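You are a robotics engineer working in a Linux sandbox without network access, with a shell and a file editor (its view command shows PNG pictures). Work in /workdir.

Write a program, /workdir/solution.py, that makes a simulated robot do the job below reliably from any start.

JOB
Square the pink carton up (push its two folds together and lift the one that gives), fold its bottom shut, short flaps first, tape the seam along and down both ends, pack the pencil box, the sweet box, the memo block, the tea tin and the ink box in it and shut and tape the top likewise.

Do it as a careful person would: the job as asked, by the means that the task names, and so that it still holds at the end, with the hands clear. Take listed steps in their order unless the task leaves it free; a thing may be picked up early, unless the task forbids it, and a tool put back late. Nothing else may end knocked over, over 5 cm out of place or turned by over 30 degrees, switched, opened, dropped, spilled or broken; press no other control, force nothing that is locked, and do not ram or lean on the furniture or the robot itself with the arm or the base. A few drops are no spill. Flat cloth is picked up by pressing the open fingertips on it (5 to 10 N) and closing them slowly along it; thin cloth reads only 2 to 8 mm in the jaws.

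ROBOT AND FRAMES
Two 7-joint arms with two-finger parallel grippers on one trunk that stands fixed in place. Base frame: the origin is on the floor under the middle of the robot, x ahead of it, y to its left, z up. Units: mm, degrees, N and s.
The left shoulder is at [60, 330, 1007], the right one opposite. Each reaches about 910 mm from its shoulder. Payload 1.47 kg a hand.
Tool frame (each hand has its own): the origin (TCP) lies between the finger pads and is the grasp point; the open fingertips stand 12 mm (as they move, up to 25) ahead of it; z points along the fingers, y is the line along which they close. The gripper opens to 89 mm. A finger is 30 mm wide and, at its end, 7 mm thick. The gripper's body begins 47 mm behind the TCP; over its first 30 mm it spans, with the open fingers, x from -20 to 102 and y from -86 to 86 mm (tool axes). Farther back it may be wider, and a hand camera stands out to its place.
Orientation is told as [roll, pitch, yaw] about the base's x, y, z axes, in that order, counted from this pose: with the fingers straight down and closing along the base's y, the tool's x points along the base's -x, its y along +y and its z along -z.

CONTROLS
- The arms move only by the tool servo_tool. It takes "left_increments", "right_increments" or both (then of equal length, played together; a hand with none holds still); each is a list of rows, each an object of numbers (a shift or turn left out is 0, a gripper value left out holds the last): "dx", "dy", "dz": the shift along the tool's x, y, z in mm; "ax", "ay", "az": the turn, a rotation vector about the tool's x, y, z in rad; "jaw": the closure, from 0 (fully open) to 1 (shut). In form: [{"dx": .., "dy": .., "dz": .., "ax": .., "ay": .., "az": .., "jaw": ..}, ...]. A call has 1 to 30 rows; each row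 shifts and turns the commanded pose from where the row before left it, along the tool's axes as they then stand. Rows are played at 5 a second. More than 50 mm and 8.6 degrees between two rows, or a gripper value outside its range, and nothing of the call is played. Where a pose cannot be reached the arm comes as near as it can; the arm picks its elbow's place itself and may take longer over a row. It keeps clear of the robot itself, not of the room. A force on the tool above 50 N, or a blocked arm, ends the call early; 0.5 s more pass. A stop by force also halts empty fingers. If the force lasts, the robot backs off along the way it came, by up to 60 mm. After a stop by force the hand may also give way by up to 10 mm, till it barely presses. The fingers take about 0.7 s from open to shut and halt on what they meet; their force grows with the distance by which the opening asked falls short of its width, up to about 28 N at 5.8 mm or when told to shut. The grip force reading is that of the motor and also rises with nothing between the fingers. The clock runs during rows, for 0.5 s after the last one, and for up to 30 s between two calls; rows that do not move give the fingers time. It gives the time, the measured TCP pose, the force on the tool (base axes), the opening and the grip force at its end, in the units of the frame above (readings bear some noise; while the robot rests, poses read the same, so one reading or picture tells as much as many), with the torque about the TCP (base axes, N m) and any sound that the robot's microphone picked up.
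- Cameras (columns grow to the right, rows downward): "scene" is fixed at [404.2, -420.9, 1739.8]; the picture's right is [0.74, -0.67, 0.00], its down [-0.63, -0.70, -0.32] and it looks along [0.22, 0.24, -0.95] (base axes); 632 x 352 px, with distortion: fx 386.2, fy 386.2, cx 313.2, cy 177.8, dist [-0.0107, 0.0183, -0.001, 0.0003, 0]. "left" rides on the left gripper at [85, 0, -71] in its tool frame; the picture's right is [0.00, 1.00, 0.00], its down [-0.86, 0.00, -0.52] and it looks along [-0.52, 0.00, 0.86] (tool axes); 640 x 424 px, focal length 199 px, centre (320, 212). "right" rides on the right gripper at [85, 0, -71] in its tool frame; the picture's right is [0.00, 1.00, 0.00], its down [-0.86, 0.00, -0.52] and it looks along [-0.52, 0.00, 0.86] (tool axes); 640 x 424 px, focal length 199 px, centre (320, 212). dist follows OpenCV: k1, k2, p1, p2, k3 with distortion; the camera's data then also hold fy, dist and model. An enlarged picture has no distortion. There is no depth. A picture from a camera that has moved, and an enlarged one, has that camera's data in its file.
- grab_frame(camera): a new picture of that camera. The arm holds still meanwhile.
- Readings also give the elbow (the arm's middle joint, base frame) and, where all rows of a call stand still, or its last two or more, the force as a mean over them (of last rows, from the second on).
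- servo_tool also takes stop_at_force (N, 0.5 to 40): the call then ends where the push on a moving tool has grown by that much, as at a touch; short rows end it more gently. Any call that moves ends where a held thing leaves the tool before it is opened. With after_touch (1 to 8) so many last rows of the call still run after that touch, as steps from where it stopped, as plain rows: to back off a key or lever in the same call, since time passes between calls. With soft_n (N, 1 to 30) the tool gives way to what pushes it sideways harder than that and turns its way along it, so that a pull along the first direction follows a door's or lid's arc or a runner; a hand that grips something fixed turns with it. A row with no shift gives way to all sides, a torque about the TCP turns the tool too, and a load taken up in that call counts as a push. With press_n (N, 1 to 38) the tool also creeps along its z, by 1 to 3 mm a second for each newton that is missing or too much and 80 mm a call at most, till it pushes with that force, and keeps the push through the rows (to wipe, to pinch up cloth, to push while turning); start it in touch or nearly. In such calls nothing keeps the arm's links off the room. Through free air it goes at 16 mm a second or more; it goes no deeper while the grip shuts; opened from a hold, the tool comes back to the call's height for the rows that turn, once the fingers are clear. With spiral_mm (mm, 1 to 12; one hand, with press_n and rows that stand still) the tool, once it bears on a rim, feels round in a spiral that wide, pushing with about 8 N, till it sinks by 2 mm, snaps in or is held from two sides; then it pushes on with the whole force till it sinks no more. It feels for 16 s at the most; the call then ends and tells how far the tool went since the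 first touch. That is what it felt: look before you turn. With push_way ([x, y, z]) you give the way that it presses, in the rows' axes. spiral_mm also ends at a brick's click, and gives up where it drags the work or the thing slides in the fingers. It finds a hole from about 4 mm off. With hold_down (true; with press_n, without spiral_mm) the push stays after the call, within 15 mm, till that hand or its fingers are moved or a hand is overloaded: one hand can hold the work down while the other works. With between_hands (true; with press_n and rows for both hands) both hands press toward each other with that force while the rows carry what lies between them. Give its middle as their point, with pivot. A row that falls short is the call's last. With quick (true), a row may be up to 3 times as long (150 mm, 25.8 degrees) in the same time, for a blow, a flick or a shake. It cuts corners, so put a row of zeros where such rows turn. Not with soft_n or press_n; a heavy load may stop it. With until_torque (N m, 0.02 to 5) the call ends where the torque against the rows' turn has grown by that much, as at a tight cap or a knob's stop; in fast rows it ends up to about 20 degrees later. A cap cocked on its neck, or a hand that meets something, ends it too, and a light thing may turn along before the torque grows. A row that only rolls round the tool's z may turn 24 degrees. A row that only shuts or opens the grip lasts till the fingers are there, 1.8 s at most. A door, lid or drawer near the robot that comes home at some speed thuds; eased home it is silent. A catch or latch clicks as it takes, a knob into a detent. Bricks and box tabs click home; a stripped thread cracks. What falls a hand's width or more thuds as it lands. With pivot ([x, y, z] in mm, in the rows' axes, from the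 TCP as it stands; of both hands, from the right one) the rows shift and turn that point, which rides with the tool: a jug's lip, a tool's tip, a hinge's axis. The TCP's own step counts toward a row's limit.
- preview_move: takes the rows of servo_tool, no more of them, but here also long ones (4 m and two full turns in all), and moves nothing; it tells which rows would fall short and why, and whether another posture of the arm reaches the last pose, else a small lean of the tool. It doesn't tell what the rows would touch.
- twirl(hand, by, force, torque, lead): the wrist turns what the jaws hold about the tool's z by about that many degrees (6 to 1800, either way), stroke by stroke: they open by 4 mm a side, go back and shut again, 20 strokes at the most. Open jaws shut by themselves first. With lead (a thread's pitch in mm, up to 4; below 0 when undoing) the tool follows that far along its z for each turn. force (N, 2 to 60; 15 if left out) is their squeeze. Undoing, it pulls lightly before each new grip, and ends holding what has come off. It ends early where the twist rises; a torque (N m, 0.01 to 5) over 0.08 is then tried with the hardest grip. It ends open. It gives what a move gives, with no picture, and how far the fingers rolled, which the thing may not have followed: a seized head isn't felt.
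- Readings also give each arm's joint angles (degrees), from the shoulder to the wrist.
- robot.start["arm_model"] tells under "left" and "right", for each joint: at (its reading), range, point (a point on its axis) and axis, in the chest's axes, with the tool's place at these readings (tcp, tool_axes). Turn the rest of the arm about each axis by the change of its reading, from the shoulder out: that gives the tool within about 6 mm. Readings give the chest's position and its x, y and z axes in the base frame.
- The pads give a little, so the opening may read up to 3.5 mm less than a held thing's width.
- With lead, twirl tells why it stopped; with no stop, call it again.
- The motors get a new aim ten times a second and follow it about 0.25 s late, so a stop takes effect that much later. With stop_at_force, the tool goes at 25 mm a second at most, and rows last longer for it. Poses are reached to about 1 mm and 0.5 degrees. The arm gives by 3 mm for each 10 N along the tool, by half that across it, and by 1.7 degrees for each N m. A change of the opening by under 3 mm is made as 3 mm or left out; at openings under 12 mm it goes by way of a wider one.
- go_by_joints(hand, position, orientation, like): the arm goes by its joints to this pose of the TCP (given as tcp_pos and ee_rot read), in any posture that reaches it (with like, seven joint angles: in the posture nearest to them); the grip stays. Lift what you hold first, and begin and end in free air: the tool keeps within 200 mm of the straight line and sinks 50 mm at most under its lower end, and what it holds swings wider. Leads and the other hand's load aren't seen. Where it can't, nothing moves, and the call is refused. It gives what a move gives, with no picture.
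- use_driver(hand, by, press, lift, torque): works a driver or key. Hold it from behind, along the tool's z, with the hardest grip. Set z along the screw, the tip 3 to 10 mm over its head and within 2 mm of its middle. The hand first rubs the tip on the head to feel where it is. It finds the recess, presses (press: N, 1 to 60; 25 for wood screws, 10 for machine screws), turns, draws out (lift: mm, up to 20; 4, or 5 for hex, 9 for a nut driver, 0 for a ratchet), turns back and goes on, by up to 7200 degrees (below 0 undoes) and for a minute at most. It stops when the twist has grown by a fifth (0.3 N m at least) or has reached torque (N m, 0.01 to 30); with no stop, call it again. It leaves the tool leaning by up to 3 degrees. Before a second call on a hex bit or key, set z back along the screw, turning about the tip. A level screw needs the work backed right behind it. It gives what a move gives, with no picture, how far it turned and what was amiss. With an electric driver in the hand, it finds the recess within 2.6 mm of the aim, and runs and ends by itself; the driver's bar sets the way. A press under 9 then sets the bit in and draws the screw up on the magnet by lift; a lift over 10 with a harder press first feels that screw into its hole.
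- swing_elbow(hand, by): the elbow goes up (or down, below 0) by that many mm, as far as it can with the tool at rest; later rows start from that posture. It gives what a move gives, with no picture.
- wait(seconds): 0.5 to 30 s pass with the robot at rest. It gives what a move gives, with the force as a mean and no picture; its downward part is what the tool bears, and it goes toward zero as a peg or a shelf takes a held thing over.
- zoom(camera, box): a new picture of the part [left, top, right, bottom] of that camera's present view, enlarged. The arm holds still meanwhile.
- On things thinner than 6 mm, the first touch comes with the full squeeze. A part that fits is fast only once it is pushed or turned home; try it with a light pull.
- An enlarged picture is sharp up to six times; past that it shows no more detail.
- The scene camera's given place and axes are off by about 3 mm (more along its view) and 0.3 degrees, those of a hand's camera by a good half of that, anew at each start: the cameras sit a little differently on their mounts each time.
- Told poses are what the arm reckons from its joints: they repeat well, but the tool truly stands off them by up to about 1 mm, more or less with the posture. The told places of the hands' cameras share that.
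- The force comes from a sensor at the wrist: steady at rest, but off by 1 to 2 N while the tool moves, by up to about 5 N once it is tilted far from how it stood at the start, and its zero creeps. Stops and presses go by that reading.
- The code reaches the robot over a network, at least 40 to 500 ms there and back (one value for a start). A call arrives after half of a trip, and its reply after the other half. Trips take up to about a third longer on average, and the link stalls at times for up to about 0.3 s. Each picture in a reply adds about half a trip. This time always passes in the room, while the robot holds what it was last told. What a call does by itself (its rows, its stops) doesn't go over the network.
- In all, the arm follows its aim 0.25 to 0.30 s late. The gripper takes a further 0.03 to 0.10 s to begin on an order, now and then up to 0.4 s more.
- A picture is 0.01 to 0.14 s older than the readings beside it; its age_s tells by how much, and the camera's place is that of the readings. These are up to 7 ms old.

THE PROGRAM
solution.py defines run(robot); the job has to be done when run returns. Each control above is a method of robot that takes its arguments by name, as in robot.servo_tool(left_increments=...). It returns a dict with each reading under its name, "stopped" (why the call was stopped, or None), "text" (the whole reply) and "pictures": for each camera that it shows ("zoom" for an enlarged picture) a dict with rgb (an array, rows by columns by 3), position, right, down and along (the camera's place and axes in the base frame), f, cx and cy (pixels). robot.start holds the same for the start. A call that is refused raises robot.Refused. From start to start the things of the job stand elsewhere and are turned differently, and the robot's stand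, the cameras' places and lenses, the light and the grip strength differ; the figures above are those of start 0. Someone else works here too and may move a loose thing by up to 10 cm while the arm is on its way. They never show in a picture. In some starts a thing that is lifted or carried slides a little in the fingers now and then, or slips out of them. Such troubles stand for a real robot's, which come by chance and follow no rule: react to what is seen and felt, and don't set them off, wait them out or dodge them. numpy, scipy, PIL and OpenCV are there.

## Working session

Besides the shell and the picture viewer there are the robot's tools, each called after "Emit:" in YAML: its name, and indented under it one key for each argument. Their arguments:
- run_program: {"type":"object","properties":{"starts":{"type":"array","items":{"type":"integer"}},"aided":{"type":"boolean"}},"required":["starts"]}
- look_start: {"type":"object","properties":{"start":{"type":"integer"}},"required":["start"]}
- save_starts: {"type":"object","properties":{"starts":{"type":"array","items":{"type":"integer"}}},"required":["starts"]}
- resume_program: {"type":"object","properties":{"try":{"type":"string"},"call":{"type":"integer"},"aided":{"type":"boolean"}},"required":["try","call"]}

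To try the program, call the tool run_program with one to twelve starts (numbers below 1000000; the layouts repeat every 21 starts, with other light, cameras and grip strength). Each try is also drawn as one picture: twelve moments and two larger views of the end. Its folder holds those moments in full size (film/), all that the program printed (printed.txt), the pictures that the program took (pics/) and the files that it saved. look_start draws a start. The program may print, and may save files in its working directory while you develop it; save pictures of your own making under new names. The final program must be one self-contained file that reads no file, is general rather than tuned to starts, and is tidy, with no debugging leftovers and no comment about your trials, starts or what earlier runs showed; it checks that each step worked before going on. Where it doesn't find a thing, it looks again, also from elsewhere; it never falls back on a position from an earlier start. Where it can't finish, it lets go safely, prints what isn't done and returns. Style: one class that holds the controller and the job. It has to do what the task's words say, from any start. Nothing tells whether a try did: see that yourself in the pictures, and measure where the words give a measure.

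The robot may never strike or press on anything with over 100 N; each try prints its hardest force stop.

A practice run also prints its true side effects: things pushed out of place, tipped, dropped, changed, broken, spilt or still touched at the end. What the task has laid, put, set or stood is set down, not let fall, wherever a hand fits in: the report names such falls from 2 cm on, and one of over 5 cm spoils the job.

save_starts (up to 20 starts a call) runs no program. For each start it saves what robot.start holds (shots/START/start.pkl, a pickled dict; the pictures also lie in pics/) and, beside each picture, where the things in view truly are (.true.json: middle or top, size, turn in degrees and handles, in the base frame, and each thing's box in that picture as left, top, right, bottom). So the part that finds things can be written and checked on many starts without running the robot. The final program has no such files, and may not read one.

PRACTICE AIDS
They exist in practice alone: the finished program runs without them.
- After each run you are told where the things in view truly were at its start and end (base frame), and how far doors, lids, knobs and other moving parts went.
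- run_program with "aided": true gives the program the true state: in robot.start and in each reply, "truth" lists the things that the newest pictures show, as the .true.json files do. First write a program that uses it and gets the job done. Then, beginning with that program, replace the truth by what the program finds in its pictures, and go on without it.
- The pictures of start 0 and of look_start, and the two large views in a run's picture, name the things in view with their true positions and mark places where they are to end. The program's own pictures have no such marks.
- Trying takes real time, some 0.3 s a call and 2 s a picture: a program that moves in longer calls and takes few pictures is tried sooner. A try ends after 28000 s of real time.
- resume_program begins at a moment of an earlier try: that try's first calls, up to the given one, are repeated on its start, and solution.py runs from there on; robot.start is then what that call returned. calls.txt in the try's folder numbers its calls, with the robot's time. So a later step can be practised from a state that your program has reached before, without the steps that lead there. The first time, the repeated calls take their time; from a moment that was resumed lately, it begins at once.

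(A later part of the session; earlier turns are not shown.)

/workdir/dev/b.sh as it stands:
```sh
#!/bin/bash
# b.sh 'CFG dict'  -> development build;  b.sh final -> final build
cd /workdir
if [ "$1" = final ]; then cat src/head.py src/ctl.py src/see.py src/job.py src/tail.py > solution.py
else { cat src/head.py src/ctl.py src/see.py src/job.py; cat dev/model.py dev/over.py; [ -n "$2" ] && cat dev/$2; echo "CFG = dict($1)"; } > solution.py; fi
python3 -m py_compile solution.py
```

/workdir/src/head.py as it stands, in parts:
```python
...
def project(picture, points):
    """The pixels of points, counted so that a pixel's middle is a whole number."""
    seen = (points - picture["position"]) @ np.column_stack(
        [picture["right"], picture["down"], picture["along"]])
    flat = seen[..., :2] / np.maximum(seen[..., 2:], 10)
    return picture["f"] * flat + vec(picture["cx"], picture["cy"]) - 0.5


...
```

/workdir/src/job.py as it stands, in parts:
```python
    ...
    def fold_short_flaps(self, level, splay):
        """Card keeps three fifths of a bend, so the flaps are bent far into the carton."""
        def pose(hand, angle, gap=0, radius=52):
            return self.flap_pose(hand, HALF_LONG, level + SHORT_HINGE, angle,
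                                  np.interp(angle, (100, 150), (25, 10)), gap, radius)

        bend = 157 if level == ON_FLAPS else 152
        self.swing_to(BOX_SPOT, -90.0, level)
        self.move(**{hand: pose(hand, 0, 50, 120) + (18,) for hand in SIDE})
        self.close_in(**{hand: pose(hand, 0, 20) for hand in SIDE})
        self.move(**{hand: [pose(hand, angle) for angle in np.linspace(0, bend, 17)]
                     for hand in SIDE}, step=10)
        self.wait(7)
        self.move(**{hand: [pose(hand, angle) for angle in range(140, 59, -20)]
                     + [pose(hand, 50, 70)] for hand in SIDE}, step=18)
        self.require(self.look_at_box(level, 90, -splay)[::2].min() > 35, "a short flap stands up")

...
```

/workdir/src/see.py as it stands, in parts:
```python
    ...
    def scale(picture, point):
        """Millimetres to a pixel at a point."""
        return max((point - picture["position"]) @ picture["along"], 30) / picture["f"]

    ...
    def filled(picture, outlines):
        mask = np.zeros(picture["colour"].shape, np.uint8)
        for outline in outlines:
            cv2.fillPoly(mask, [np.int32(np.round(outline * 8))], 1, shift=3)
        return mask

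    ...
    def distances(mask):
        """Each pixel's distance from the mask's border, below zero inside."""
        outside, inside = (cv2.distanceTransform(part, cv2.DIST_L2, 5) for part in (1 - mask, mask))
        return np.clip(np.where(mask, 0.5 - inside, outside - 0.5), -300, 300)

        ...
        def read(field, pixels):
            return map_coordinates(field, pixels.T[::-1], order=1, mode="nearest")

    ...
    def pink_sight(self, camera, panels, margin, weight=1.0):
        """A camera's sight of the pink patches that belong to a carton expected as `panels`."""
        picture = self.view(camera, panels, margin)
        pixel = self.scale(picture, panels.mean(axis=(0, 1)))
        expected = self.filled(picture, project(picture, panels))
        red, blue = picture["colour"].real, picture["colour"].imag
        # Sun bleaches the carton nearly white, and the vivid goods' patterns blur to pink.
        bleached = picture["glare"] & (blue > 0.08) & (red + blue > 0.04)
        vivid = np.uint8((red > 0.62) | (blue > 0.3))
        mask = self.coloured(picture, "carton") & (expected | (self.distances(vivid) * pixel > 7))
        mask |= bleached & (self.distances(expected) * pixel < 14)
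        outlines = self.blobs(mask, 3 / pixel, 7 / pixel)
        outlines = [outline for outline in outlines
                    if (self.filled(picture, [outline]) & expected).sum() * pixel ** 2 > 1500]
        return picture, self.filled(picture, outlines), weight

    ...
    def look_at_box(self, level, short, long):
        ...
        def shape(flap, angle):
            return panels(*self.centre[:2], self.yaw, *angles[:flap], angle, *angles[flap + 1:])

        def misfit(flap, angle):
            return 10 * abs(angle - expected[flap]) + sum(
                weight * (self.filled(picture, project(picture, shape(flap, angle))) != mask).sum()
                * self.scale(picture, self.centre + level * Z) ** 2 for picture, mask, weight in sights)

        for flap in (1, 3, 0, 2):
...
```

View /workdir/m.png

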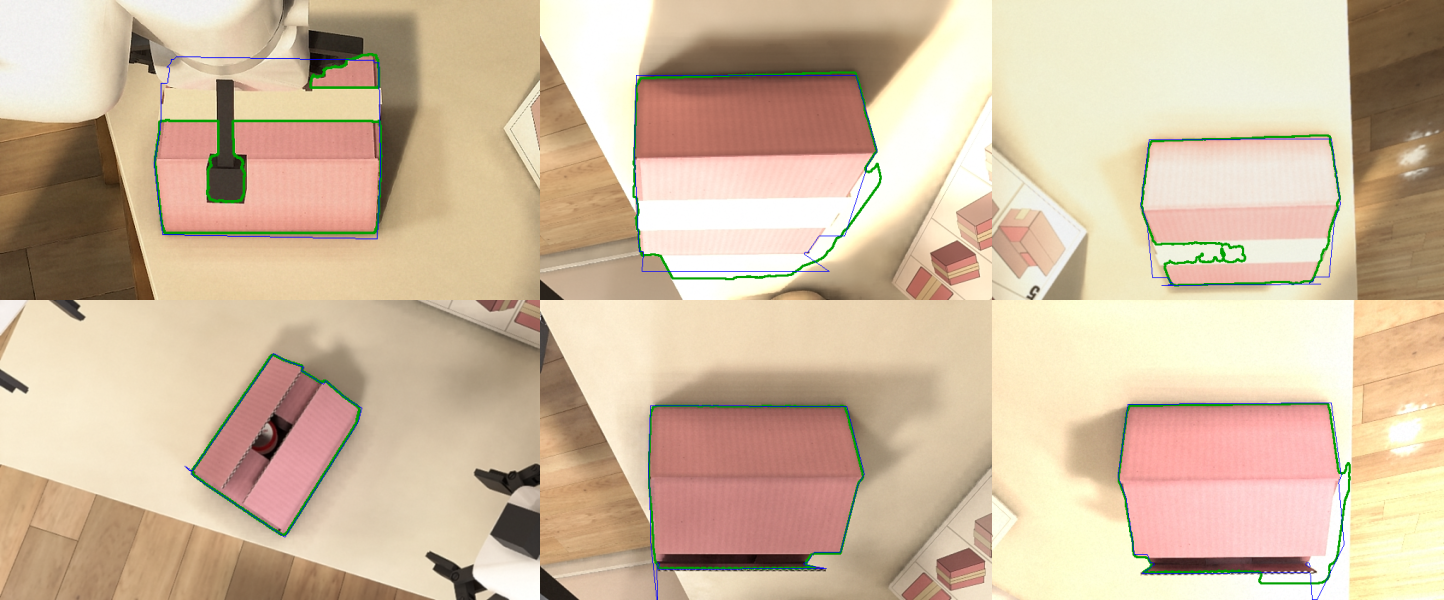

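```bash
cd /workdir; python3 - <<'EOF'
s=open('src/see.py').read()
old='''        mask |= bleached & (self.distances(expected) * pixel < 14)
'''
new='''        picture["sure"] = (mask > 0) | ~bleached
        mask |= bleached & (self.distances(expected) * pixel < 14)
'''
assert old in s; s=s.replace(old,new)
old='''                weight * (self.filled(picture, project(picture, shape(flap, angle))) != mask).sum()
                * self.scale(picture, self.centre + level * Z) ** 2 for picture, mask, weight in sights)
'''
new='''                (self.filled(picture, project(picture, shape(flap, angle))) != mask)[picture["sure"]].sum()
                * weight * self.scale(picture, self.centre + level * Z) ** 2
                for picture, mask, weight in sights)
'''
assert old in s; s=s.replace(old,new)
open('src/see.py','w').write(s)
EOF
python3 dev/vc.py 1 065;  python3 dev/vc.py 2 05; python3 dev/vc.py 2 04[3-9]
```

```text
192 q [0.66 0.75 0.87] pos [1.9 4.5 5.5] yaw [0.8 3.  4.6] flap [ 2.  4. 11.] moved 0
065_start106/v085:q0.82,4mm,-5,f2 065_start76/v068:q0.80,3mm,-4,f2
210 q [0.69 0.79 0.89] pos [1.8 4.3 6. ] yaw [1.1 3.  4.1] flap [ 2.  6. 11.] moved 0
053_start26/v037:q0.82,6mm,-3,f6 053_start26/v065:q0.85,6mm,-4,f2
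186 q [0.46 0.79 0.91] pos [ 1.9  3.8 99. ] yaw [ 0.6  2.8 99. ] flap [ 1.  8. 99.] moved 1
043_start0/v149:q0.46,99mm,99,f99,moved 045_start16/v062:q0.79,4mm,-5,f2
```

```bash
cd /workdir; sed -i 's/\[::2\].min() > 35, "a short/[::2].min() > 45, "a short/' src/job.py; for r in 76 108; do grep -B9 -A6 "was missed" runs/065_start$r/log.txt | grep -E "^  >|!!" | cut -c1-230; grep -A40 "was missed" runs/065_start$r/log.txt | grep -E "survey|sight_good" | head -2 | cut -c1-230; done; sed -n '/STAGE 3/,/STAGE 4/p' runs/065_start76/log.txt | cut -c1-170 | grep -v "watch\|settle\|prepare"
```

```text
  > v011_sight_good_l mem[703, 58]114 e[-1, 0]0 
  > 12fail front[614, -99, 742] yaw-92 tilt0 in[570, -98, 818] tube2 B[l0 f0 b0] T[l0 f0 b0] 
  !! Attempt 1 to move the goods aside failed: the memo block was missed
  > v016_sight_good_l mem[712, 125]113 e[-1, 0]-0 
  > v019_sight_good_l pen[756, 114]86 e[-1, 0]0 
  > v011_sight_good_l tea[730, 253]115 e[1, 0]0 
  > 12fail front[711, -156, 742] yaw-119 tilt0 in[672, -134, 818] tube2 B[l0 r-0 f0 b0] T[l0 f0 b0] 
  !! Attempt 1 to move the goods aside failed: the tea tin was missed
  > v014_survey_goods_s edge 446.0 pen[879, 152]63 e[1, -1]2 swe[548, 401]0 e[0, 0]0 mem[626, 401]0 e[1, 2]0 tea[710, 191]76 e[0, 0]-0 ink[560, 316]0 e[0, -1]0
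  > v015_sight_good_l tea[711, 192]108 e[1, 1]0 
== STAGE 3 square the carton up after call 143 centre [628, -44] yaw -90
146 t288 square_up:1320 LR L[1, 0, -1] R[1, 0, 0] w35/44
147 t292 close_in:1234 LR L[1, 0, -1] R[1, -1, 0] w35/44
149 t294 square_up:1322 L L[1, 0, 0] R[1, 0, 0] w35/44 STOP row 5 (left hand): 
150 t295 square_up:1323 L L[-6, 4, 22] R[1, -1, 0] w36/44
151 t302 square_up:1324 R L[-6, 4, 21] R[0, -2, -1] w36/44
152 t306 square_up:1324 R L[-6, 4, 21] R[-2, -5, 4] w36/45
153 t314 square_up:1326 w L[-5, 4, 21] R[-2, -4, 4] w36/45
154 t321 square_up:1327 R L[-5, 4, 21] R[1, 0, 0] w36/44
155 t322 square_up:1329 L L[1, 0, -1] R[0, -1, 0] w35/44 STOP row 4 (left hand): the held thing left the tool; the commanded pose is
156 t327 square_up:1329 LR L[1, 0, -1] R[1, -1, -1] w35/44
  > v033_look_at_tube_r [629, -43] -90 tube 91 e[-1, 0]-0.0 -0.6 q0.88
== STAGE 4 stand it bottom up after call 162 centre [629, -43] yaw -90
```

```bash
cd /workdir; awk 'length>110{print FILENAME": "FNR}' src/*.py; cp -r src dev/src_067; dev/b.sh ''; cat dev/sum.sh
```

```text
#!/bin/bash
# sum.sh RUN: per start, mishaps and the end state
for d in /workdir/runs/$1_start*; do echo "$(basename $d) $(grep -E '^[0-9]+ t[0-9]+' $d/log.txt | tail -1 | cut -d' ' -f1,2) $(grep -cE 'heard: thud' $d/log.txt) thuds"
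grep -E '!!|Traceback|Error' $d/log.txt | sed 's/  !! Attempt /   /' | cut -c1-130; grep -E '    in:' $d/log.txt | tail -1 | sed 's/, /,/g'; done
```

Emit:
run_program:
  starts: [117,94,106,91,119,88,116,115,93,64,52,113]
  aided: true

```text
start 117: the program ran to its end; ended at 1256 s after 628 calls; force stops 0; side effects: none; picture: runs/067_start117/film.png
truly, at the start (base frame, mm): pink carton middle [631.0, -117.0, 742.0], turned -85.0 degrees; pencil box middle [862.0, -8.0, 751.0], turned 156.0 degrees; pink carton inside top [587.0, -120.0, 818.0], turned -85.0 degrees; sweet box middle [764.0, 194.0, 753.0], turned 32.0 degrees; memo block middle [673.0, 91.0, 755.0], turned -102.0 degrees; tea tin middle [565.0, 73.0, 759.0], turned 63.0 degrees; ink box middle [530.0, 203.0, 760.0], turned -95.0 degrees; pink carton back bottom flap middle [556.0, -274.0, 751.0], turned to 0.0 degrees (shut 90.0, open 0.0); pink carton front bottom flap middle [543.0, -124.0, 742.0], turned to 0.0 degrees (shut 90.0, open 0.0); pink carton left bottom flap middle [544.0, -94.0, 748.0], turned to 0.0 degrees (shut 90.0, open 0.0); pink carton back wall middle [644.0, -266.0, 751.0], turned to 178.0 degrees (shut 90.0, open 0.0); pink carton left wall middle [629.0, -87.0, 748.0], turned to 2.0 degrees (shut 90.0, open 0.0); pink carton left top flap middle [713.0, -79.0, 748.0], turned to 0.0 degrees (shut 90.0, open 0.0)
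truly, at the end (base frame, mm): pink carton middle [612.0, -122.0, 792.0], turned 164.0 degrees; pink carton back top flap middle [646.0, -12.0, 843.0], turned to 90.3 degrees (shut 90.0, open 0.0); pink carton front top flap middle [622.0, -86.0, 843.0], turned to 90.2 degrees (shut 90.0, open 0.0); pink carton right top flap middle [568.0, -31.0, 839.0], turned to 90.0 degrees (shut 90.0, open 0.0); pink carton back wall middle [657.0, 24.0, 792.0], turned to 89.0 degrees (shut 90.0, open 0.0); pink carton left top flap middle [700.0, -67.0, 839.0], turned to 90.0 degrees (shut 90.0, open 0.0); pink carton right wall middle [532.0, -19.0, 792.0], turned to 91.0 degrees (shut 90.0, open 0.0); blue tape gun middle [683.0, -469.0, 769.0], turned 22.0 degrees; pink carton left wall middle [737.0, -79.0, 792.0], turned to 91.0 degrees (shut 90.0, open 0.0)
truly, parts that move: pink carton back bottom flap turns from 90 (shut) to 0 (open) degrees: 0 at the start, 0 to 90.3 on the way, 90 at the end; pink carton front bottom flap turns from 90 (shut) to 0 (open) degrees: 0 at the start, 0 to 90.4 on the way, 90 at the end; pink carton left bottom flap turns from 90 (shut) to 0 (open) degrees: 0 at the start, 0 to 150.5 on the way, 89.7 at the end; pink carton back wall turns from 90 (shut) to 0 (open) degrees: 178 at the start, 45 to 178 on the way, 89 at the end; pink carton left wall turns from 90 (shut) to 0 (open) degrees: 2 at the start, 2 to 135 on the way, 91 at the end; pink carton left top flap turns from 90 (shut) to 0 (open) degrees: 0 at the start, 0 to 143.5 on the way, 90 at the end; pink carton back top flap turns from 90 (shut) to 0 (open) degrees: 0 at the start, -76.1 to 90.3 on the way, 90.3 at the end; pink carton front top flap turns from 90 (shut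) to 0 (open) degrees: 0 at the start, -75.7 to 90.3 on the way, 90.2 at the end
Attempt 1 to move the goods aside failed: the fingers met something

start 94: the program ran to its end; ended at 1449 s after 639 calls; force stops 0; side effects: none; picture: runs/067_start94/film.png
truly, at the start (base frame, mm): pink carton middle [639.0, -139.0, 742.0], turned -71.0 degrees; pencil box middle [593.0, 47.0, 751.0], turned -17.0 degrees; pink carton inside top [597.0, -153.0, 818.0], turned -71.0 degrees; sweet box middle [875.0, 203.0, 753.0], turned -69.0 degrees; memo block middle [630.0, 274.0, 755.0], turned 1.0 degrees; tea tin middle [746.0, 57.0, 759.0], turned -67.0 degrees; ink box middle [731.0, 189.0, 760.0], turned -140.0 degrees; pink carton back bottom flap middle [603.0, -309.0, 751.0], turned to 0.0 degrees (shut 90.0, open 0.0); pink carton front bottom flap middle [555.0, -167.0, 742.0], turned to 0.0 degrees (shut 90.0, open 0.0); pink carton left bottom flap middle [549.0, -137.0, 748.0], turned to 0.0 degrees (shut 90.0, open 0.0); pink carton back wall middle [687.0, -281.0, 751.0], turned to 178.0 degrees (shut 90.0, open 0.0); pink carton left wall middle [630.0, -110.0, 748.0], turned to 2.0 degrees (shut 90.0, open 0.0); pink carton back top flap middle [771.0, -252.0, 751.0], turned to 0.0 degrees (shut 90.0, open 0.0); pink carton front top flap middle [723.0, -110.0, 742.0], turned to 0.0 degrees (shut 90.0, open 0.0); pink carton left top flap middle [710.0, -83.0, 748.0], turned to 0.0 degrees (shut 90.0, open 0.0); blue tape gun middle [703.0, -553.0, 769.0], turned -19.0 degrees
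truly, at the end (base frame, mm): pink carton middle [610.0, -120.0, 792.0], turned 164.0 degrees; pink carton back top flap middle [643.0, -10.0, 843.0], turned to 90.3 degrees (shut 90.0, open 0.0); pink carton front top flap middle [621.0, -83.0, 843.0], turned to 90.2 degrees (shut 90.0, open 0.0); pink carton right top flap middle [566.0, -29.0, 839.0], turned to 90.0 degrees (shut 90.0, open 0.0); pink carton back wall middle [654.0, 27.0, 792.0], turned to 89.3 degrees (shut 90.0, open 0.0); pink carton left top flap middle [698.0, -64.0, 839.0], turned to 90.0 degrees (shut 90.0, open 0.0); pink carton right wall middle [529.0, -18.0, 792.0], turned to 90.7 degrees (shut 90.0, open 0.0); pink carton left wall middle [735.0, -75.0, 792.0], turned to 90.7 degrees (shut 90.0, open 0.0)
truly, parts that move: pink carton back bottom flap turns from 90 (shut) to 0 (open) degrees: 0 at the start, 0 to 90.4 on the way, 90 at the end; pink carton front bottom flap turns from 90 (shut) to 0 (open) degrees: 0 at the start, 0 to 90.4 on the way, 90 at the end; pink carton left bottom flap turns from 90 (shut) to 0 (open) degrees: 0 at the start, 0 to 148.8 on the way, 89.7 at the end; pink carton back wall turns from 90 (shut) to 0 (open) degrees: 178 at the start, 45 to 178 on the way, 89.3 at the end; pink carton left wall turns from 90 (shut) to 0 (open) degrees: 2 at the start, 2 to 135 on the way, 90.7 at the end; pink carton back top flap turns from 90 (shut) to 0 (open) degrees: 0 at the start, -71.9 to 90.3 on the way, 90.3 at the end; pink carton front top flap turns from 90 (shut) to 0 (open) degrees: 0 at the start, -71 to 90.3 on the way, 90.2 at the end; pink carton left top flap turns from 90 (shut) to 0 (open) degrees: 0 at the start, 0 to 143.5 on the way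, 90 at the end
Attempt 1 to bend the long top flaps out failed: a long flap stands up

start 106: the program ran to its end; ended at 1026 s after 491 calls; force stops 0; side effects: none; picture: runs/067_start106/film.png
truly, at the start (base frame, mm): pink carton middle [715.0, -222.0, 742.0], turned -104.0 degrees; pencil box middle [791.0, 21.0, 751.0], turned -71.0 degrees; pink carton inside top [671.0, -212.0, 818.0], turned -104.0 degrees; sweet box middle [642.0, 127.0, 753.0], turned 161.0 degrees; memo block middle [680.0, -34.0, 755.0], turned -134.0 degrees; tea tin middle [548.0, -8.0, 759.0], turned 79.0 degrees; ink box middle [731.0, 161.0, 760.0], turned 53.0 degrees; pink carton back bottom flap middle [592.0, -347.0, 751.0], turned to 0.0 degrees (shut 90.0, open 0.0); pink carton front bottom flap middle [628.0, -201.0, 742.0], turned to 0.0 degrees (shut 90.0, open 0.0); pink carton left bottom flap middle [639.0, -173.0, 748.0], turned to 0.0 degrees (shut 90.0, open 0.0); pink carton back wall middle [678.0, -368.0, 751.0], turned to 178.0 degrees (shut 90.0, open 0.0); pink carton left wall middle [722.0, -193.0, 748.0], turned to 2.0 degrees (shut 90.0, open 0.0)
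truly, at the end (base frame, mm): pink carton middle [596.0, -111.0, 792.0], turned 178.0 degrees; pencil box middle [592.0, -76.0, 758.0], turned -1.0 degrees; pink carton inside top [599.0, -34.0, 748.0], turned 178.0 degrees; sweet box middle [526.0, -2.0, 760.0], turned 89.0 degrees; memo block middle [677.0, 5.0, 762.0], turned -91.0 degrees; tea tin middle [601.0, 4.0, 763.0], turned 50.0 degrees; ink box middle [653.0, 355.0, 760.0], turned -4.0 degrees; pink carton front top flap middle [595.0, -136.0, 871.0], turned to -42.2 degrees (shut 90.0, open 0.0); pink carton back top flap middle [604.0, 69.0, 871.0], turned to -43.9 degrees (shut 90.0, open 0.0); pink carton right top flap middle [493.0, -30.0, 877.0], turned to 0.0 degrees (shut 90.0, open 0.0); pink carton left top flap middle [706.0, -37.0, 877.0], turned to 0.0 degrees (shut 90.0, open 0.0); pink carton back wall middle [603.0, 43.0, 792.0], turned to 89.4 degrees (shut 90.0, open 0.0); pink carton right wall middle [493.0, -30.0, 792.0], turned to 90.6 degrees (shut 90.0, open 0.0); pink carton left wall middle [706.0, -37.0, 792.0], turned to 90.6 degrees (shut 90.0, open 0.0); pink carton front bottom flap middle [597.0, -73.0, 742.0], turned to 90.1 degrees (shut 90.0, open 0.0); pink carton back bottom flap middle [602.0, 5.0, 742.0], turned to 90.1 degrees (shut 90.0, open 0.0)
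truly, parts that move: pink carton back bottom flap turns from 90 (shut) to 0 (open) degrees: 0 at the start, 0 to 90.3 on the way, 90.1 at the end; pink carton front bottom flap turns from 90 (shut) to 0 (open) degrees: 0 at the start, 0 to 90.4 on the way, 90.1 at the end; pink carton left bottom flap turns from 90 (shut) to 0 (open) degrees: 0 at the start, 0 to 145 on the way, 89.8 at the end; pink carton back wall turns from 90 (shut) to 0 (open) degrees: 178 at the start, 45 to 178 on the way, 89.4 at the end; pink carton left wall turns from 90 (shut) to 0 (open) degrees: 2 at the start, 2 to 135 on the way, 90.6 at the end; pink carton left top flap turns from 90 (shut) to 0 (open) degrees: 0 at the start, 0 to 0 on the way, 0 at the end; pink carton front top flap turns from 90 (shut) to 0 (open) degrees: 0 at the start, -75 to 0.6 on the way, -42.2 at the end; pink carton back top flap turns from 90 (shut) to 0 (open) degrees: 0 at the start, -77.2 to 0.9 on the way, -43.9 at the end
Attempt 1 to pack the ink box failed: something is in the way
Attempt 2 to pack the ink box failed: something is in the way
Attempt 3 to pack the ink box failed: something is in the way
Attempt 4 to pack the ink box failed: something is in the way
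Attempt 5 to pack the ink box failed: something is in the way
Attempt 6 to pack the ink box failed: something is in the way
Attempt 7 to pack the ink box failed: a held thing slipped out
Not done: pack the ink box; fold the top's short flaps; fold the top's long flaps; tape the top

start 91: the program ran to its end; ended at 1473 s after 660 calls; force stops 0; side effects: none; picture: runs/067_start91/film.png
truly, at the start (base frame, mm): pink carton middle [667.0, -148.0, 742.0], turned -88.0 degrees; pencil box middle [769.0, 140.0, 751.0], turned -76.0 degrees; pink carton inside top [622.0, -149.0, 818.0], turned -88.0 degrees; sweet box middle [584.0, 42.0, 753.0], turned 152.0 degrees; memo block middle [712.0, 270.0, 755.0], turned -30.0 degrees; tea tin middle [596.0, 161.0, 759.0], turned -148.0 degrees; ink box middle [684.0, 148.0, 760.0], turned -116.0 degrees; pink carton back bottom flap middle [582.0, -301.0, 751.0], turned to 0.0 degrees (shut 90.0, open 0.0); pink carton right bottom flap middle [587.0, -331.0, 744.0], turned to -0.0 degrees (shut 90.0, open 0.0); pink carton back wall middle [671.0, -298.0, 751.0], turned to 178.0 degrees (shut 90.0, open 0.0); pink carton right wall middle [672.0, -328.0, 744.0], turned to 2.0 degrees (shut 90.0, open 0.0); pink carton front bottom flap middle [578.0, -151.0, 742.0], turned to 0.0 degrees (shut 90.0, open 0.0); pink carton left bottom flap middle [581.0, -120.0, 748.0], turned to 0.0 degrees (shut 90.0, open 0.0); pink carton back top flap middle [760.0, -295.0, 751.0], turned to 0.0 degrees (shut 90.0, open 0.0); pink carton right top flap middle [757.0, -326.0, 744.0], turned to -0.0 degrees (shut 90.0, open 0.0); blue tape gun middle [668.0, -523.0, 769.0], turned 2.0 degrees
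truly, at the end (base frame, mm): pink carton middle [612.0, -123.0, 792.0], turned 164.0 degrees; pink carton back top flap middle [648.0, -13.0, 843.0], turned to 90.3 degrees (shut 90.0, open 0.0); pink carton front top flap middle [623.0, -86.0, 843.0], turned to 90.2 degrees (shut 90.0, open 0.0); pink carton right top flap middle [569.0, -31.0, 839.0], turned to 90.0 degrees (shut 90.0, open 0.0); pink carton back wall middle [659.0, 24.0, 792.0], turned to 89.0 degrees (shut 90.0, open 0.0); pink carton left top flap middle [702.0, -68.0, 839.0], turned to 90.0 degrees (shut 90.0, open 0.0); pink carton right wall middle [533.0, -19.0, 792.0], turned to 91.0 degrees (shut 90.0, open 0.0); pink carton left wall middle [738.0, -80.0, 792.0], turned to 91.0 degrees (shut 90.0, open 0.0); blue tape gun middle [673.0, -523.0, 769.0], turned 2.0 degrees
truly, parts that move: pink carton back bottom flap turns from 90 (shut) to 0 (open) degrees: 0 at the start, 0 to 90.4 on the way, 90 at the end; pink carton right bottom flap turns from 90 (shut) to 0 (open) degrees: -0 at the start, -0 to 167 on the way, 89.7 at the end; pink carton back wall turns from 90 (shut) to 0 (open) degrees: 178 at the start, 45.2 to 178 on the way, 89 at the end; pink carton right wall turns from 90 (shut) to 0 (open) degrees: 2 at the start, 2 to 134.8 on the way, 91 at the end; pink carton front bottom flap turns from 90 (shut) to 0 (open) degrees: 0 at the start, 0 to 90.4 on the way, 90 at the end; pink carton left bottom flap turns from 90 (shut) to 0 (open) degrees: 0 at the start, 0 to 143.3 on the way, 89.7 at the end; pink carton back top flap turns from 90 (shut) to 0 (open) degrees: 0 at the start, -75.1 to 90.3 on the way, 90.3 at the end; pink carton right top flap turns from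 90 (shut) to 0 (open) degrees: -0 at the start, -0 to 145.9 on the way, 90 at the end
Attempt 1 to open the carton failed: the carton did not open
Attempt 1 to push the sweet box aside failed: the flap was missed

start 119: the program ran to its end; ended at 1538 s after 671 calls; force stops 0; side effects: none; picture: runs/067_start119/film.png
truly, at the start (base frame, mm): pink carton middle [637.0, -93.0, 742.0], turned -87.0 degrees; pencil box middle [839.0, 114.0, 751.0], turned 39.0 degrees; pink carton inside top [592.0, -96.0, 818.0], turned -87.0 degrees; sweet box middle [580.0, 213.0, 753.0], turned -30.0 degrees; memo block middle [729.0, 139.0, 755.0], turned 4.0 degrees; tea tin middle [520.0, 51.0, 759.0], turned 3.0 degrees; ink box middle [841.0, -39.0, 760.0], turned 172.0 degrees; pink carton back bottom flap middle [557.0, -248.0, 751.0], turned to 0.0 degrees (shut 90.0, open 0.0); pink carton front bottom flap middle [548.0, -98.0, 742.0], turned to 0.0 degrees (shut 90.0, open 0.0); pink carton left bottom flap middle [550.0, -68.0, 748.0], turned to 0.0 degrees (shut 90.0, open 0.0); pink carton back wall middle [646.0, -243.0, 751.0], turned to 178.0 degrees (shut 90.0, open 0.0); pink carton left wall middle [635.0, -63.0, 748.0], turned to 2.0 degrees (shut 90.0, open 0.0); pink carton left top flap middle [720.0, -58.0, 748.0], turned to 0.0 degrees (shut 90.0, open 0.0); pink carton front top flap middle [726.0, -88.0, 742.0], turned to 0.0 degrees (shut 90.0, open 0.0); pink carton back top flap middle [734.0, -238.0, 751.0], turned to 0.0 degrees (shut 90.0, open 0.0)
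truly, at the end (base frame, mm): pink carton middle [611.0, -123.0, 792.0], turned 164.0 degrees; pink carton back top flap middle [647.0, -13.0, 843.0], turned to 90.3 degrees (shut 90.0, open 0.0); pink carton front top flap middle [622.0, -86.0, 843.0], turned to 90.2 degrees (shut 90.0, open 0.0); pink carton right top flap middle [568.0, -31.0, 839.0], turned to 90.0 degrees (shut 90.0, open 0.0); pink carton back wall middle [658.0, 24.0, 792.0], turned to 88.8 degrees (shut 90.0, open 0.0); pink carton left top flap middle [701.0, -68.0, 839.0], turned to 90.0 degrees (shut 90.0, open 0.0); pink carton right wall middle [532.0, -19.0, 792.0], turned to 91.2 degrees (shut 90.0, open 0.0); pink carton left wall middle [737.0, -79.0, 792.0], turned to 91.2 degrees (shut 90.0, open 0.0); blue tape gun middle [692.0, -511.0, 769.0], turned 5.0 degrees
truly, parts that move: pink carton back bottom flap turns from 90 (shut) to 0 (open) degrees: 0 at the start, 0 to 90.4 on the way, 90 at the end; pink carton front bottom flap turns from 90 (shut) to 0 (open) degrees: 0 at the start, 0 to 90.5 on the way, 90 at the end; pink carton left bottom flap turns from 90 (shut) to 0 (open) degrees: 0 at the start, 0 to 151.5 on the way, 89.7 at the end; pink carton back wall turns from 90 (shut) to 0 (open) degrees: 178 at the start, 45 to 178 on the way, 88.8 at the end; pink carton left wall turns from 90 (shut) to 0 (open) degrees: 2 at the start, 2 to 135 on the way, 91.2 at the end; pink carton left top flap turns from 90 (shut) to 0 (open) degrees: 0 at the start, 0 to 143.4 on the way, 90 at the end; pink carton front top flap turns from 90 (shut) to 0 (open) degrees: 0 at the start, -75.1 to 90.3 on the way, 90.2 at the end; pink carton back top flap turns from 90 (shut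) to 0 (open) degrees: 0 at the start, -76.6 to 90.3 on the way, 90.3 at the end
Attempt 1 to move the goods aside failed: the sweet box is not seen
Attempt 2 to move the goods aside failed: the sweet box was missed
Attempt 3 to move the goods aside failed: the pencil box was missed

start 88: the program ran to its end; ended at 1311 s after 625 calls; force stops 0; side effects: none; picture: runs/067_start88/film.png
truly, at the start (base frame, mm): pink carton middle [612.0, -244.0, 742.0], turned -73.0 degrees; pencil box middle [815.0, 47.0, 751.0], turned 132.0 degrees; pink carton inside top [569.0, -257.0, 818.0], turned -73.0 degrees; sweet box middle [548.0, -63.0, 753.0], turned 64.0 degrees; memo block middle [565.0, 42.0, 755.0], turned -56.0 degrees; tea tin middle [656.0, -22.0, 759.0], turned 12.0 degrees; ink box middle [602.0, 139.0, 760.0], turned 81.0 degrees; pink carton left bottom flap middle [522.0, -239.0, 748.0], turned to 0.0 degrees (shut 90.0, open 0.0); pink carton front bottom flap middle [527.0, -269.0, 742.0], turned to 0.0 degrees (shut 90.0, open 0.0); pink carton back bottom flap middle [570.0, -413.0, 751.0], turned to 0.0 degrees (shut 90.0, open 0.0); pink carton left wall middle [603.0, -215.0, 748.0], turned to 2.0 degrees (shut 90.0, open 0.0); pink carton back wall middle [655.0, -387.0, 751.0], turned to 178.0 degrees (shut 90.0, open 0.0); pink carton left top flap middle [685.0, -191.0, 748.0], turned to 0.0 degrees (shut 90.0, open 0.0); pink carton front top flap middle [697.0, -218.0, 742.0], turned to 0.0 degrees (shut 90.0, open 0.0)
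truly, at the end (base frame, mm): pink carton middle [608.0, -122.0, 792.0], turned 164.0 degrees; pink carton back top flap middle [642.0, -11.0, 843.0], turned to 90.3 degrees (shut 90.0, open 0.0); pink carton front top flap middle [619.0, -85.0, 843.0], turned to 90.2 degrees (shut 90.0, open 0.0); pink carton right top flap middle [564.0, -29.0, 839.0], turned to 90.0 degrees (shut 90.0, open 0.0); pink carton back wall middle [652.0, 26.0, 792.0], turned to 89.5 degrees (shut 90.0, open 0.0); pink carton left top flap middle [696.0, -67.0, 839.0], turned to 90.0 degrees (shut 90.0, open 0.0); pink carton right wall middle [528.0, -18.0, 792.0], turned to 90.5 degrees (shut 90.0, open 0.0); pink carton left wall middle [733.0, -77.0, 792.0], turned to 90.5 degrees (shut 90.0, open 0.0)
truly, parts that move: pink carton left bottom flap turns from 90 (shut) to 0 (open) degrees: 0 at the start, 0 to 158.8 on the way, 89.7 at the end; pink carton front bottom flap turns from 90 (shut) to 0 (open) degrees: 0 at the start, 0 to 90.3 on the way, 90 at the end; pink carton back bottom flap turns from 90 (shut) to 0 (open) degrees: 0 at the start, 0 to 90.3 on the way, 90 at the end; pink carton left wall turns from 90 (shut) to 0 (open) degrees: 2 at the start, 2 to 135 on the way, 90.5 at the end; pink carton back wall turns from 90 (shut) to 0 (open) degrees: 178 at the start, 45 to 178 on the way, 89.5 at the end; pink carton left top flap turns from 90 (shut) to 0 (open) degrees: 0 at the start, 0 to 143.5 on the way, 90 at the end; pink carton front top flap turns from 90 (shut) to 0 (open) degrees: 0 at the start, -72.4 to 90.3 on the way, 90.2 at the end; pink carton back top flap turns from 90 (shut) to 0 (open) degrees: 0 at the start, -70 to 90.3 on the way,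 90.3 at the end
Attempt 1 to bend the long top flaps out failed: a long flap stands up

start 116: the program ran to its end; ended at 1236 s after 614 calls; force stops 0; side effects: none; picture: runs/067_start116/film.png
truly, at the start (base frame, mm): pencil box middle [854.0, -19.0, 751.0], turned -82.0 degrees; pink carton inside top [648.0, -242.0, 818.0], turned -117.0 degrees; sweet box middle [598.0, 160.0, 753.0], turned -159.0 degrees; memo block middle [813.0, 95.0, 755.0], turned -98.0 degrees; tea tin middle [563.0, 14.0, 759.0], turned -83.0 degrees; ink box middle [678.0, 15.0, 760.0], turned -139.0 degrees; pink carton back bottom flap middle [540.0, -355.0, 751.0], turned to 0.0 degrees (shut 90.0, open 0.0); pink carton right bottom flap middle [530.0, -384.0, 744.0], turned to -0.0 degrees (shut 90.0, open 0.0); pink carton front bottom flap middle [608.0, -221.0, 742.0], turned to 0.0 degrees (shut 90.0, open 0.0); pink carton left bottom flap middle [625.0, -196.0, 748.0], turned to 0.0 degrees (shut 90.0, open 0.0); pink carton back wall middle [619.0, -395.0, 751.0], turned to 178.0 degrees (shut 90.0, open 0.0)
truly, at the end (base frame, mm): pink carton middle [608.0, -125.0, 792.0], turned 163.0 degrees; pink carton back top flap middle [646.0, -16.0, 843.0], turned to 90.3 degrees (shut 90.0, open 0.0); pink carton front top flap middle [619.0, -89.0, 843.0], turned to 90.3 degrees (shut 90.0, open 0.0); pink carton right top flap middle [567.0, -33.0, 839.0], turned to 90.0 degrees (shut 90.0, open 0.0); pink carton back wall middle [657.0, 21.0, 792.0], turned to 88.4 degrees (shut 90.0, open 0.0); pink carton left top flap middle [699.0, -71.0, 839.0], turned to 90.0 degrees (shut 90.0, open 0.0); pink carton right wall middle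 [531.0, -21.0, 792.0], turned to 91.6 degrees (shut 90.0, open 0.0); pink carton left wall middle [735.0, -84.0, 792.0], turned to 91.6 degrees (shut 90.0, open 0.0)
truly, parts that move: pink carton back bottom flap turns from 90 (shut) to 0 (open) degrees: 0 at the start, 0 to 90.3 on the way, 90 at the end; pink carton right bottom flap turns from 90 (shut) to 0 (open) degrees: -0 at the start, -0 to 152.1 on the way, 89.7 at the end; pink carton front bottom flap turns from 90 (shut) to 0 (open) degrees: 0 at the start, 0 to 90.3 on the way, 90 at the end; pink carton left bottom flap turns from 90 (shut) to 0 (open) degrees: 0 at the start, 0 to 148.9 on the way, 89.7 at the end; pink carton back wall turns from 90 (shut) to 0 (open) degrees: 178 at the start, 45 to 178 on the way, 88.4 at the end; pink carton back top flap turns from 90 (shut) to 0 (open) degrees: 0 at the start, -76.7 to 90.3 on the way, 90.3 at the end; pink carton left wall turns from 90 (shut) to 0 (open) degrees: 2 at the start, 2 to 135 on the way, 91.6 at the end; pink carton left top flap turns from 90 (shut) to 0 (open) degrees: 0 at the start, 0 to 143.5 on the way, 90 at the end
Attempt 1 to move the goods aside failed: the sweet box was missed

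start 115: the program ran to its end; ended at 1317 s after 590 calls; force stops 0; side effects: none; picture: runs/067_start115/film.png
truly, at the start (base frame, mm): pencil box middle [593.0, 47.0, 751.0], turned -17.0 degrees; pink carton inside top [597.0, -153.0, 818.0], turned -71.0 degrees; sweet box middle [875.0, 203.0, 753.0], turned -69.0 degrees; memo block middle [630.0, 274.0, 755.0], turned 1.0 degrees; tea tin middle [746.0, 57.0, 759.0], turned -67.0 degrees; ink box middle [731.0, 189.0, 760.0], turned -140.0 degrees; pink carton left bottom flap middle [549.0, -137.0, 748.0], turned to 0.0 degrees (shut 90.0, open 0.0); pink carton front bottom flap middle [555.0, -167.0, 742.0], turned to 0.0 degrees (shut 90.0, open 0.0); pink carton left wall middle [630.0, -110.0, 748.0], turned to 2.0 degrees (shut 90.0, open 0.0); pink carton back bottom flap middle [603.0, -309.0, 751.0], turned to 0.0 degrees (shut 90.0, open 0.0); pink carton back wall middle [687.0, -281.0, 751.0], turned to 178.0 degrees (shut 90.0, open 0.0); pink carton left top flap middle [710.0, -83.0, 748.0], turned to 0.0 degrees (shut 90.0, open 0.0); pink carton front top flap middle [723.0, -110.0, 742.0], turned to 0.0 degrees (shut 90.0, open 0.0); tea strainer middle [700.0, 933.0, 765.0], turned -90.0 degrees
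truly, at the end (base frame, mm): pink carton middle [607.0, -128.0, 792.0], turned 163.0 degrees; pink carton back top flap middle [645.0, -19.0, 843.0], turned to 90.3 degrees (shut 90.0, open 0.0); pink carton front top flap middle [618.0, -92.0, 843.0], turned to 90.2 degrees (shut 90.0, open 0.0); pink carton right top flap middle [565.0, -37.0, 839.0], turned to 90.0 degrees (shut 90.0, open 0.0); pink carton back wall middle [656.0, 17.0, 792.0], turned to 88.5 degrees (shut 90.0, open 0.0); pink carton left top flap middle [697.0, -74.0, 839.0], turned to 90.0 degrees (shut 90.0, open 0.0); pink carton right wall middle [529.0, -24.0, 792.0], turned to 91.5 degrees (shut 90.0, open 0.0); pink carton left wall middle [734.0, -86.0, 792.0], turned to 91.5 degrees (shut 90.0, open 0.0)
truly, parts that move: pink carton left bottom flap turns from 90 (shut) to 0 (open) degrees: 0 at the start, 0 to 153.5 on the way, 89.7 at the end; pink carton front bottom flap turns from 90 (shut) to 0 (open) degrees: 0 at the start, 0 to 90.5 on the way, 90 at the end; pink carton left wall turns from 90 (shut) to 0 (open) degrees: 2 at the start, 2 to 135 on the way, 91.5 at the end; pink carton back bottom flap turns from 90 (shut) to 0 (open) degrees: 0 at the start, 0 to 90.4 on the way, 90 at the end; pink carton back wall turns from 90 (shut) to 0 (open) degrees: 178 at the start, 45 to 178 on the way, 88.5 at the end; pink carton left top flap turns from 90 (shut) to 0 (open) degrees: 0 at the start, 0 to 143.3 on the way, 90 at the end; pink carton front top flap turns from 90 (shut) to 0 (open) degrees: 0 at the start, -73.9 to 90.3 on the way, 90.2 at the end; pink carton back top flap turns from 90 (shut) to 0 (open) degrees: 0 at the start, -76.6 to 90.3 on the way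, 90.3 at the end

start 93: the program ran to its end; ended at 227 s after 129 calls; force stops 0; side effects: none; picture: runs/067_start93/film.png
truly, at the start (base frame, mm): pink carton middle [627.0, -196.0, 742.0], turned -75.0 degrees; pencil box middle [848.0, 58.0, 751.0], turned -33.0 degrees; pink carton inside top [584.0, -207.0, 818.0], turned -75.0 degrees; sweet box middle [638.0, 163.0, 753.0], turned -138.0 degrees; memo block middle [808.0, -51.0, 755.0], turned -20.0 degrees; tea tin middle [554.0, 32.0, 759.0], turned -11.0 degrees; ink box middle [630.0, 25.0, 760.0], turned -75.0 degrees; pink carton left bottom flap middle [537.0, -189.0, 748.0], turned to 0.0 degrees (shut 90.0, open 0.0); pink carton front bottom flap middle [542.0, -219.0, 742.0], turned to 0.0 degrees (shut 90.0, open 0.0); pink carton back bottom flap middle [580.0, -364.0, 751.0], turned to 0.0 degrees (shut 90.0, open 0.0); pink carton left wall middle [620.0, -167.0, 748.0], turned to 2.0 degrees (shut 90.0, open 0.0); pink carton right bottom flap middle [592.0, -392.0, 744.0], turned to -0.0 degrees (shut 90.0, open 0.0); pink carton back wall middle [666.0, -341.0, 751.0], turned to 178.0 degrees (shut 90.0, open 0.0); pink carton right wall middle [674.0, -370.0, 744.0], turned to 2.0 degrees (shut 90.0, open 0.0); pink carton left top flap middle [702.0, -145.0, 748.0], turned to 0.0 degrees (shut 90.0, open 0.0); pink carton front top flap middle [713.0, -173.0, 742.0], turned to 0.0 degrees (shut 90.0, open 0.0)
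truly, at the end (base frame, mm): pink carton middle [627.0, -196.0, 742.0], turned -75.0 degrees; pencil box middle [848.0, 58.0, 751.0], turned -33.0 degrees; pink carton inside top [584.0, -207.0, 818.0], turned -75.0 degrees; sweet box middle [549.0, 351.0, 753.0], turned 180.0 degrees; memo block middle [808.0, -51.0, 755.0], turned -20.0 degrees; tea tin middle [716.0, 265.0, 759.0], turned -37.0 degrees; ink box middle [706.0, 350.0, 760.0], turned 180.0 degrees; pink carton back bottom flap middle [580.0, -364.0, 751.0], turned to 0.0 degrees (shut 90.0, open 0.0); pink carton back wall middle [666.0, -341.0, 751.0], turned to 178.0 degrees (shut 90.0, open 0.0); pink carton right bottom flap middle [592.0, -392.0, 744.0], turned to -0.0 degrees (shut 90.0, open 0.0); pink carton right wall middle [674.0, -370.0, 744.0], turned to 2.0 degrees (shut 90.0, open 0.0); pink carton back top flap middle [752.0, -318.0, 751.0], turned to 0.0 degrees (shut 90.0, open 0.0); pink carton right top flap middle [756.0, -348.0, 744.0], turned to -0.0 degrees (shut 90.0, open 0.0); pink carton front bottom flap middle [542.0, -219.0, 742.0], turned to 0.0 degrees (shut 90.0, open 0.0); pink carton left bottom flap middle [537.0, -189.0, 748.0], turned to 0.0 degrees (shut 90.0, open 0.0); blue tape gun middle [734.0, -549.0, 769.0], turned 5.0 degrees
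truly, parts that move: pink carton left bottom flap turns from 90 (shut) to 0 (open) degrees: 0 at the start, 0 to 0 on the way, 0 at the end; pink carton front bottom flap turns from 90 (shut) to 0 (open) degrees: 0 at the start, 0 to 0 on the way, 0 at the end; pink carton back bottom flap turns from 90 (shut) to 0 (open) degrees: 0 at the start, 0 to 0 on the way, 0 at the end; pink carton left wall turns from 90 (shut) to 0 (open) degrees: 2 at the start, 2 to 2 on the way, 2 at the end; pink carton right bottom flap turns from 90 (shut) to 0 (open) degrees: -0 at the start, -0 to -0 on the way, -0 at the end; pink carton back wall turns from 90 (shut) to 0 (open) degrees: 178 at the start, 178 to 178 on the way, 178 at the end; pink carton right wall turns from 90 (shut) to 0 (open) degrees: 2 at the start, 2 to 2 on the way, 2 at the end; pink carton left top flap turns from 90 (shut) to 0 (open) degrees: 0 at the start, 0 to 0 on the way, 0 at the end
Attempt 1 to move the goods aside failed: something is in the way
Attempt 2 to move the goods aside failed: something is in the way
Attempt 3 to move the goods aside failed: something is in the way
Attempt 4 to move the goods aside failed: something is in the way
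Attempt 5 to move the goods aside failed: something is in the way
Attempt 6 to move the goods aside failed: something is in the way
Attempt 7 to move the goods aside failed: something is in the way
Not done: move the goods aside; open the carton; square the carton up; stand it bottom up; fold the bottom's short flaps; fold the bottom's long flaps; tape the bottom; tip it on one end; stand it upright; bend the long top flaps out; pack the pencil box; push the pencil box aside; pack the sweet box; push the sweet box aside; pack the memo block; push the memo block aside; pack the tea tin; pack the ink box; fold the top's short flaps; fold the top's long flaps; tape the top

start 64: the program ran to its end; ended at 1538 s after 617 calls; force stops 0; side effects: none; picture: runs/067_start64/film.png
truly, at the start (base frame, mm): pencil box middle [791.0, 21.0, 751.0], turned -71.0 degrees; pink carton inside top [671.0, -212.0, 818.0], turned -104.0 degrees; sweet box middle [642.0, 127.0, 753.0], turned 161.0 degrees; memo block middle [680.0, -34.0, 755.0], turned -134.0 degrees; tea tin middle [548.0, -8.0, 759.0], turned 79.0 degrees; ink box middle [731.0, 161.0, 760.0], turned 53.0 degrees; tea strainer middle [700.0, 883.0, 765.0], turned -90.0 degrees; pink carton back bottom flap middle [592.0, -347.0, 751.0], turned to 0.0 degrees (shut 90.0, open 0.0); pink carton front bottom flap middle [628.0, -201.0, 742.0], turned to 0.0 degrees (shut 90.0, open 0.0); pink carton left bottom flap middle [639.0, -173.0, 748.0], turned to 0.0 degrees (shut 90.0, open 0.0); blossom tea flask middle [780.0, 883.0, 804.0], turned -90.0 degrees
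truly, at the end (base frame, mm): pink carton middle [624.0, -126.0, 792.0], turned 166.0 degrees; pink carton back top flap middle [653.0, -14.0, 843.0], turned to 90.3 degrees (shut 90.0, open 0.0); pink carton front top flap middle [633.0, -89.0, 843.0], turned to 90.3 degrees (shut 90.0, open 0.0); pink carton right top flap middle [577.0, -35.0, 839.0], turned to 90.0 degrees (shut 90.0, open 0.0); pink carton back wall middle [663.0, 23.0, 792.0], turned to 89.5 degrees (shut 90.0, open 0.0); pink carton left top flap middle [710.0, -68.0, 839.0], turned to 90.0 degrees (shut 90.0, open 0.0); pink carton right wall middle [540.0, -25.0, 792.0], turned to 90.5 degrees (shut 90.0, open 0.0); pink carton left wall middle [747.0, -77.0, 792.0], turned to 90.5 degrees (shut 90.0, open 0.0)
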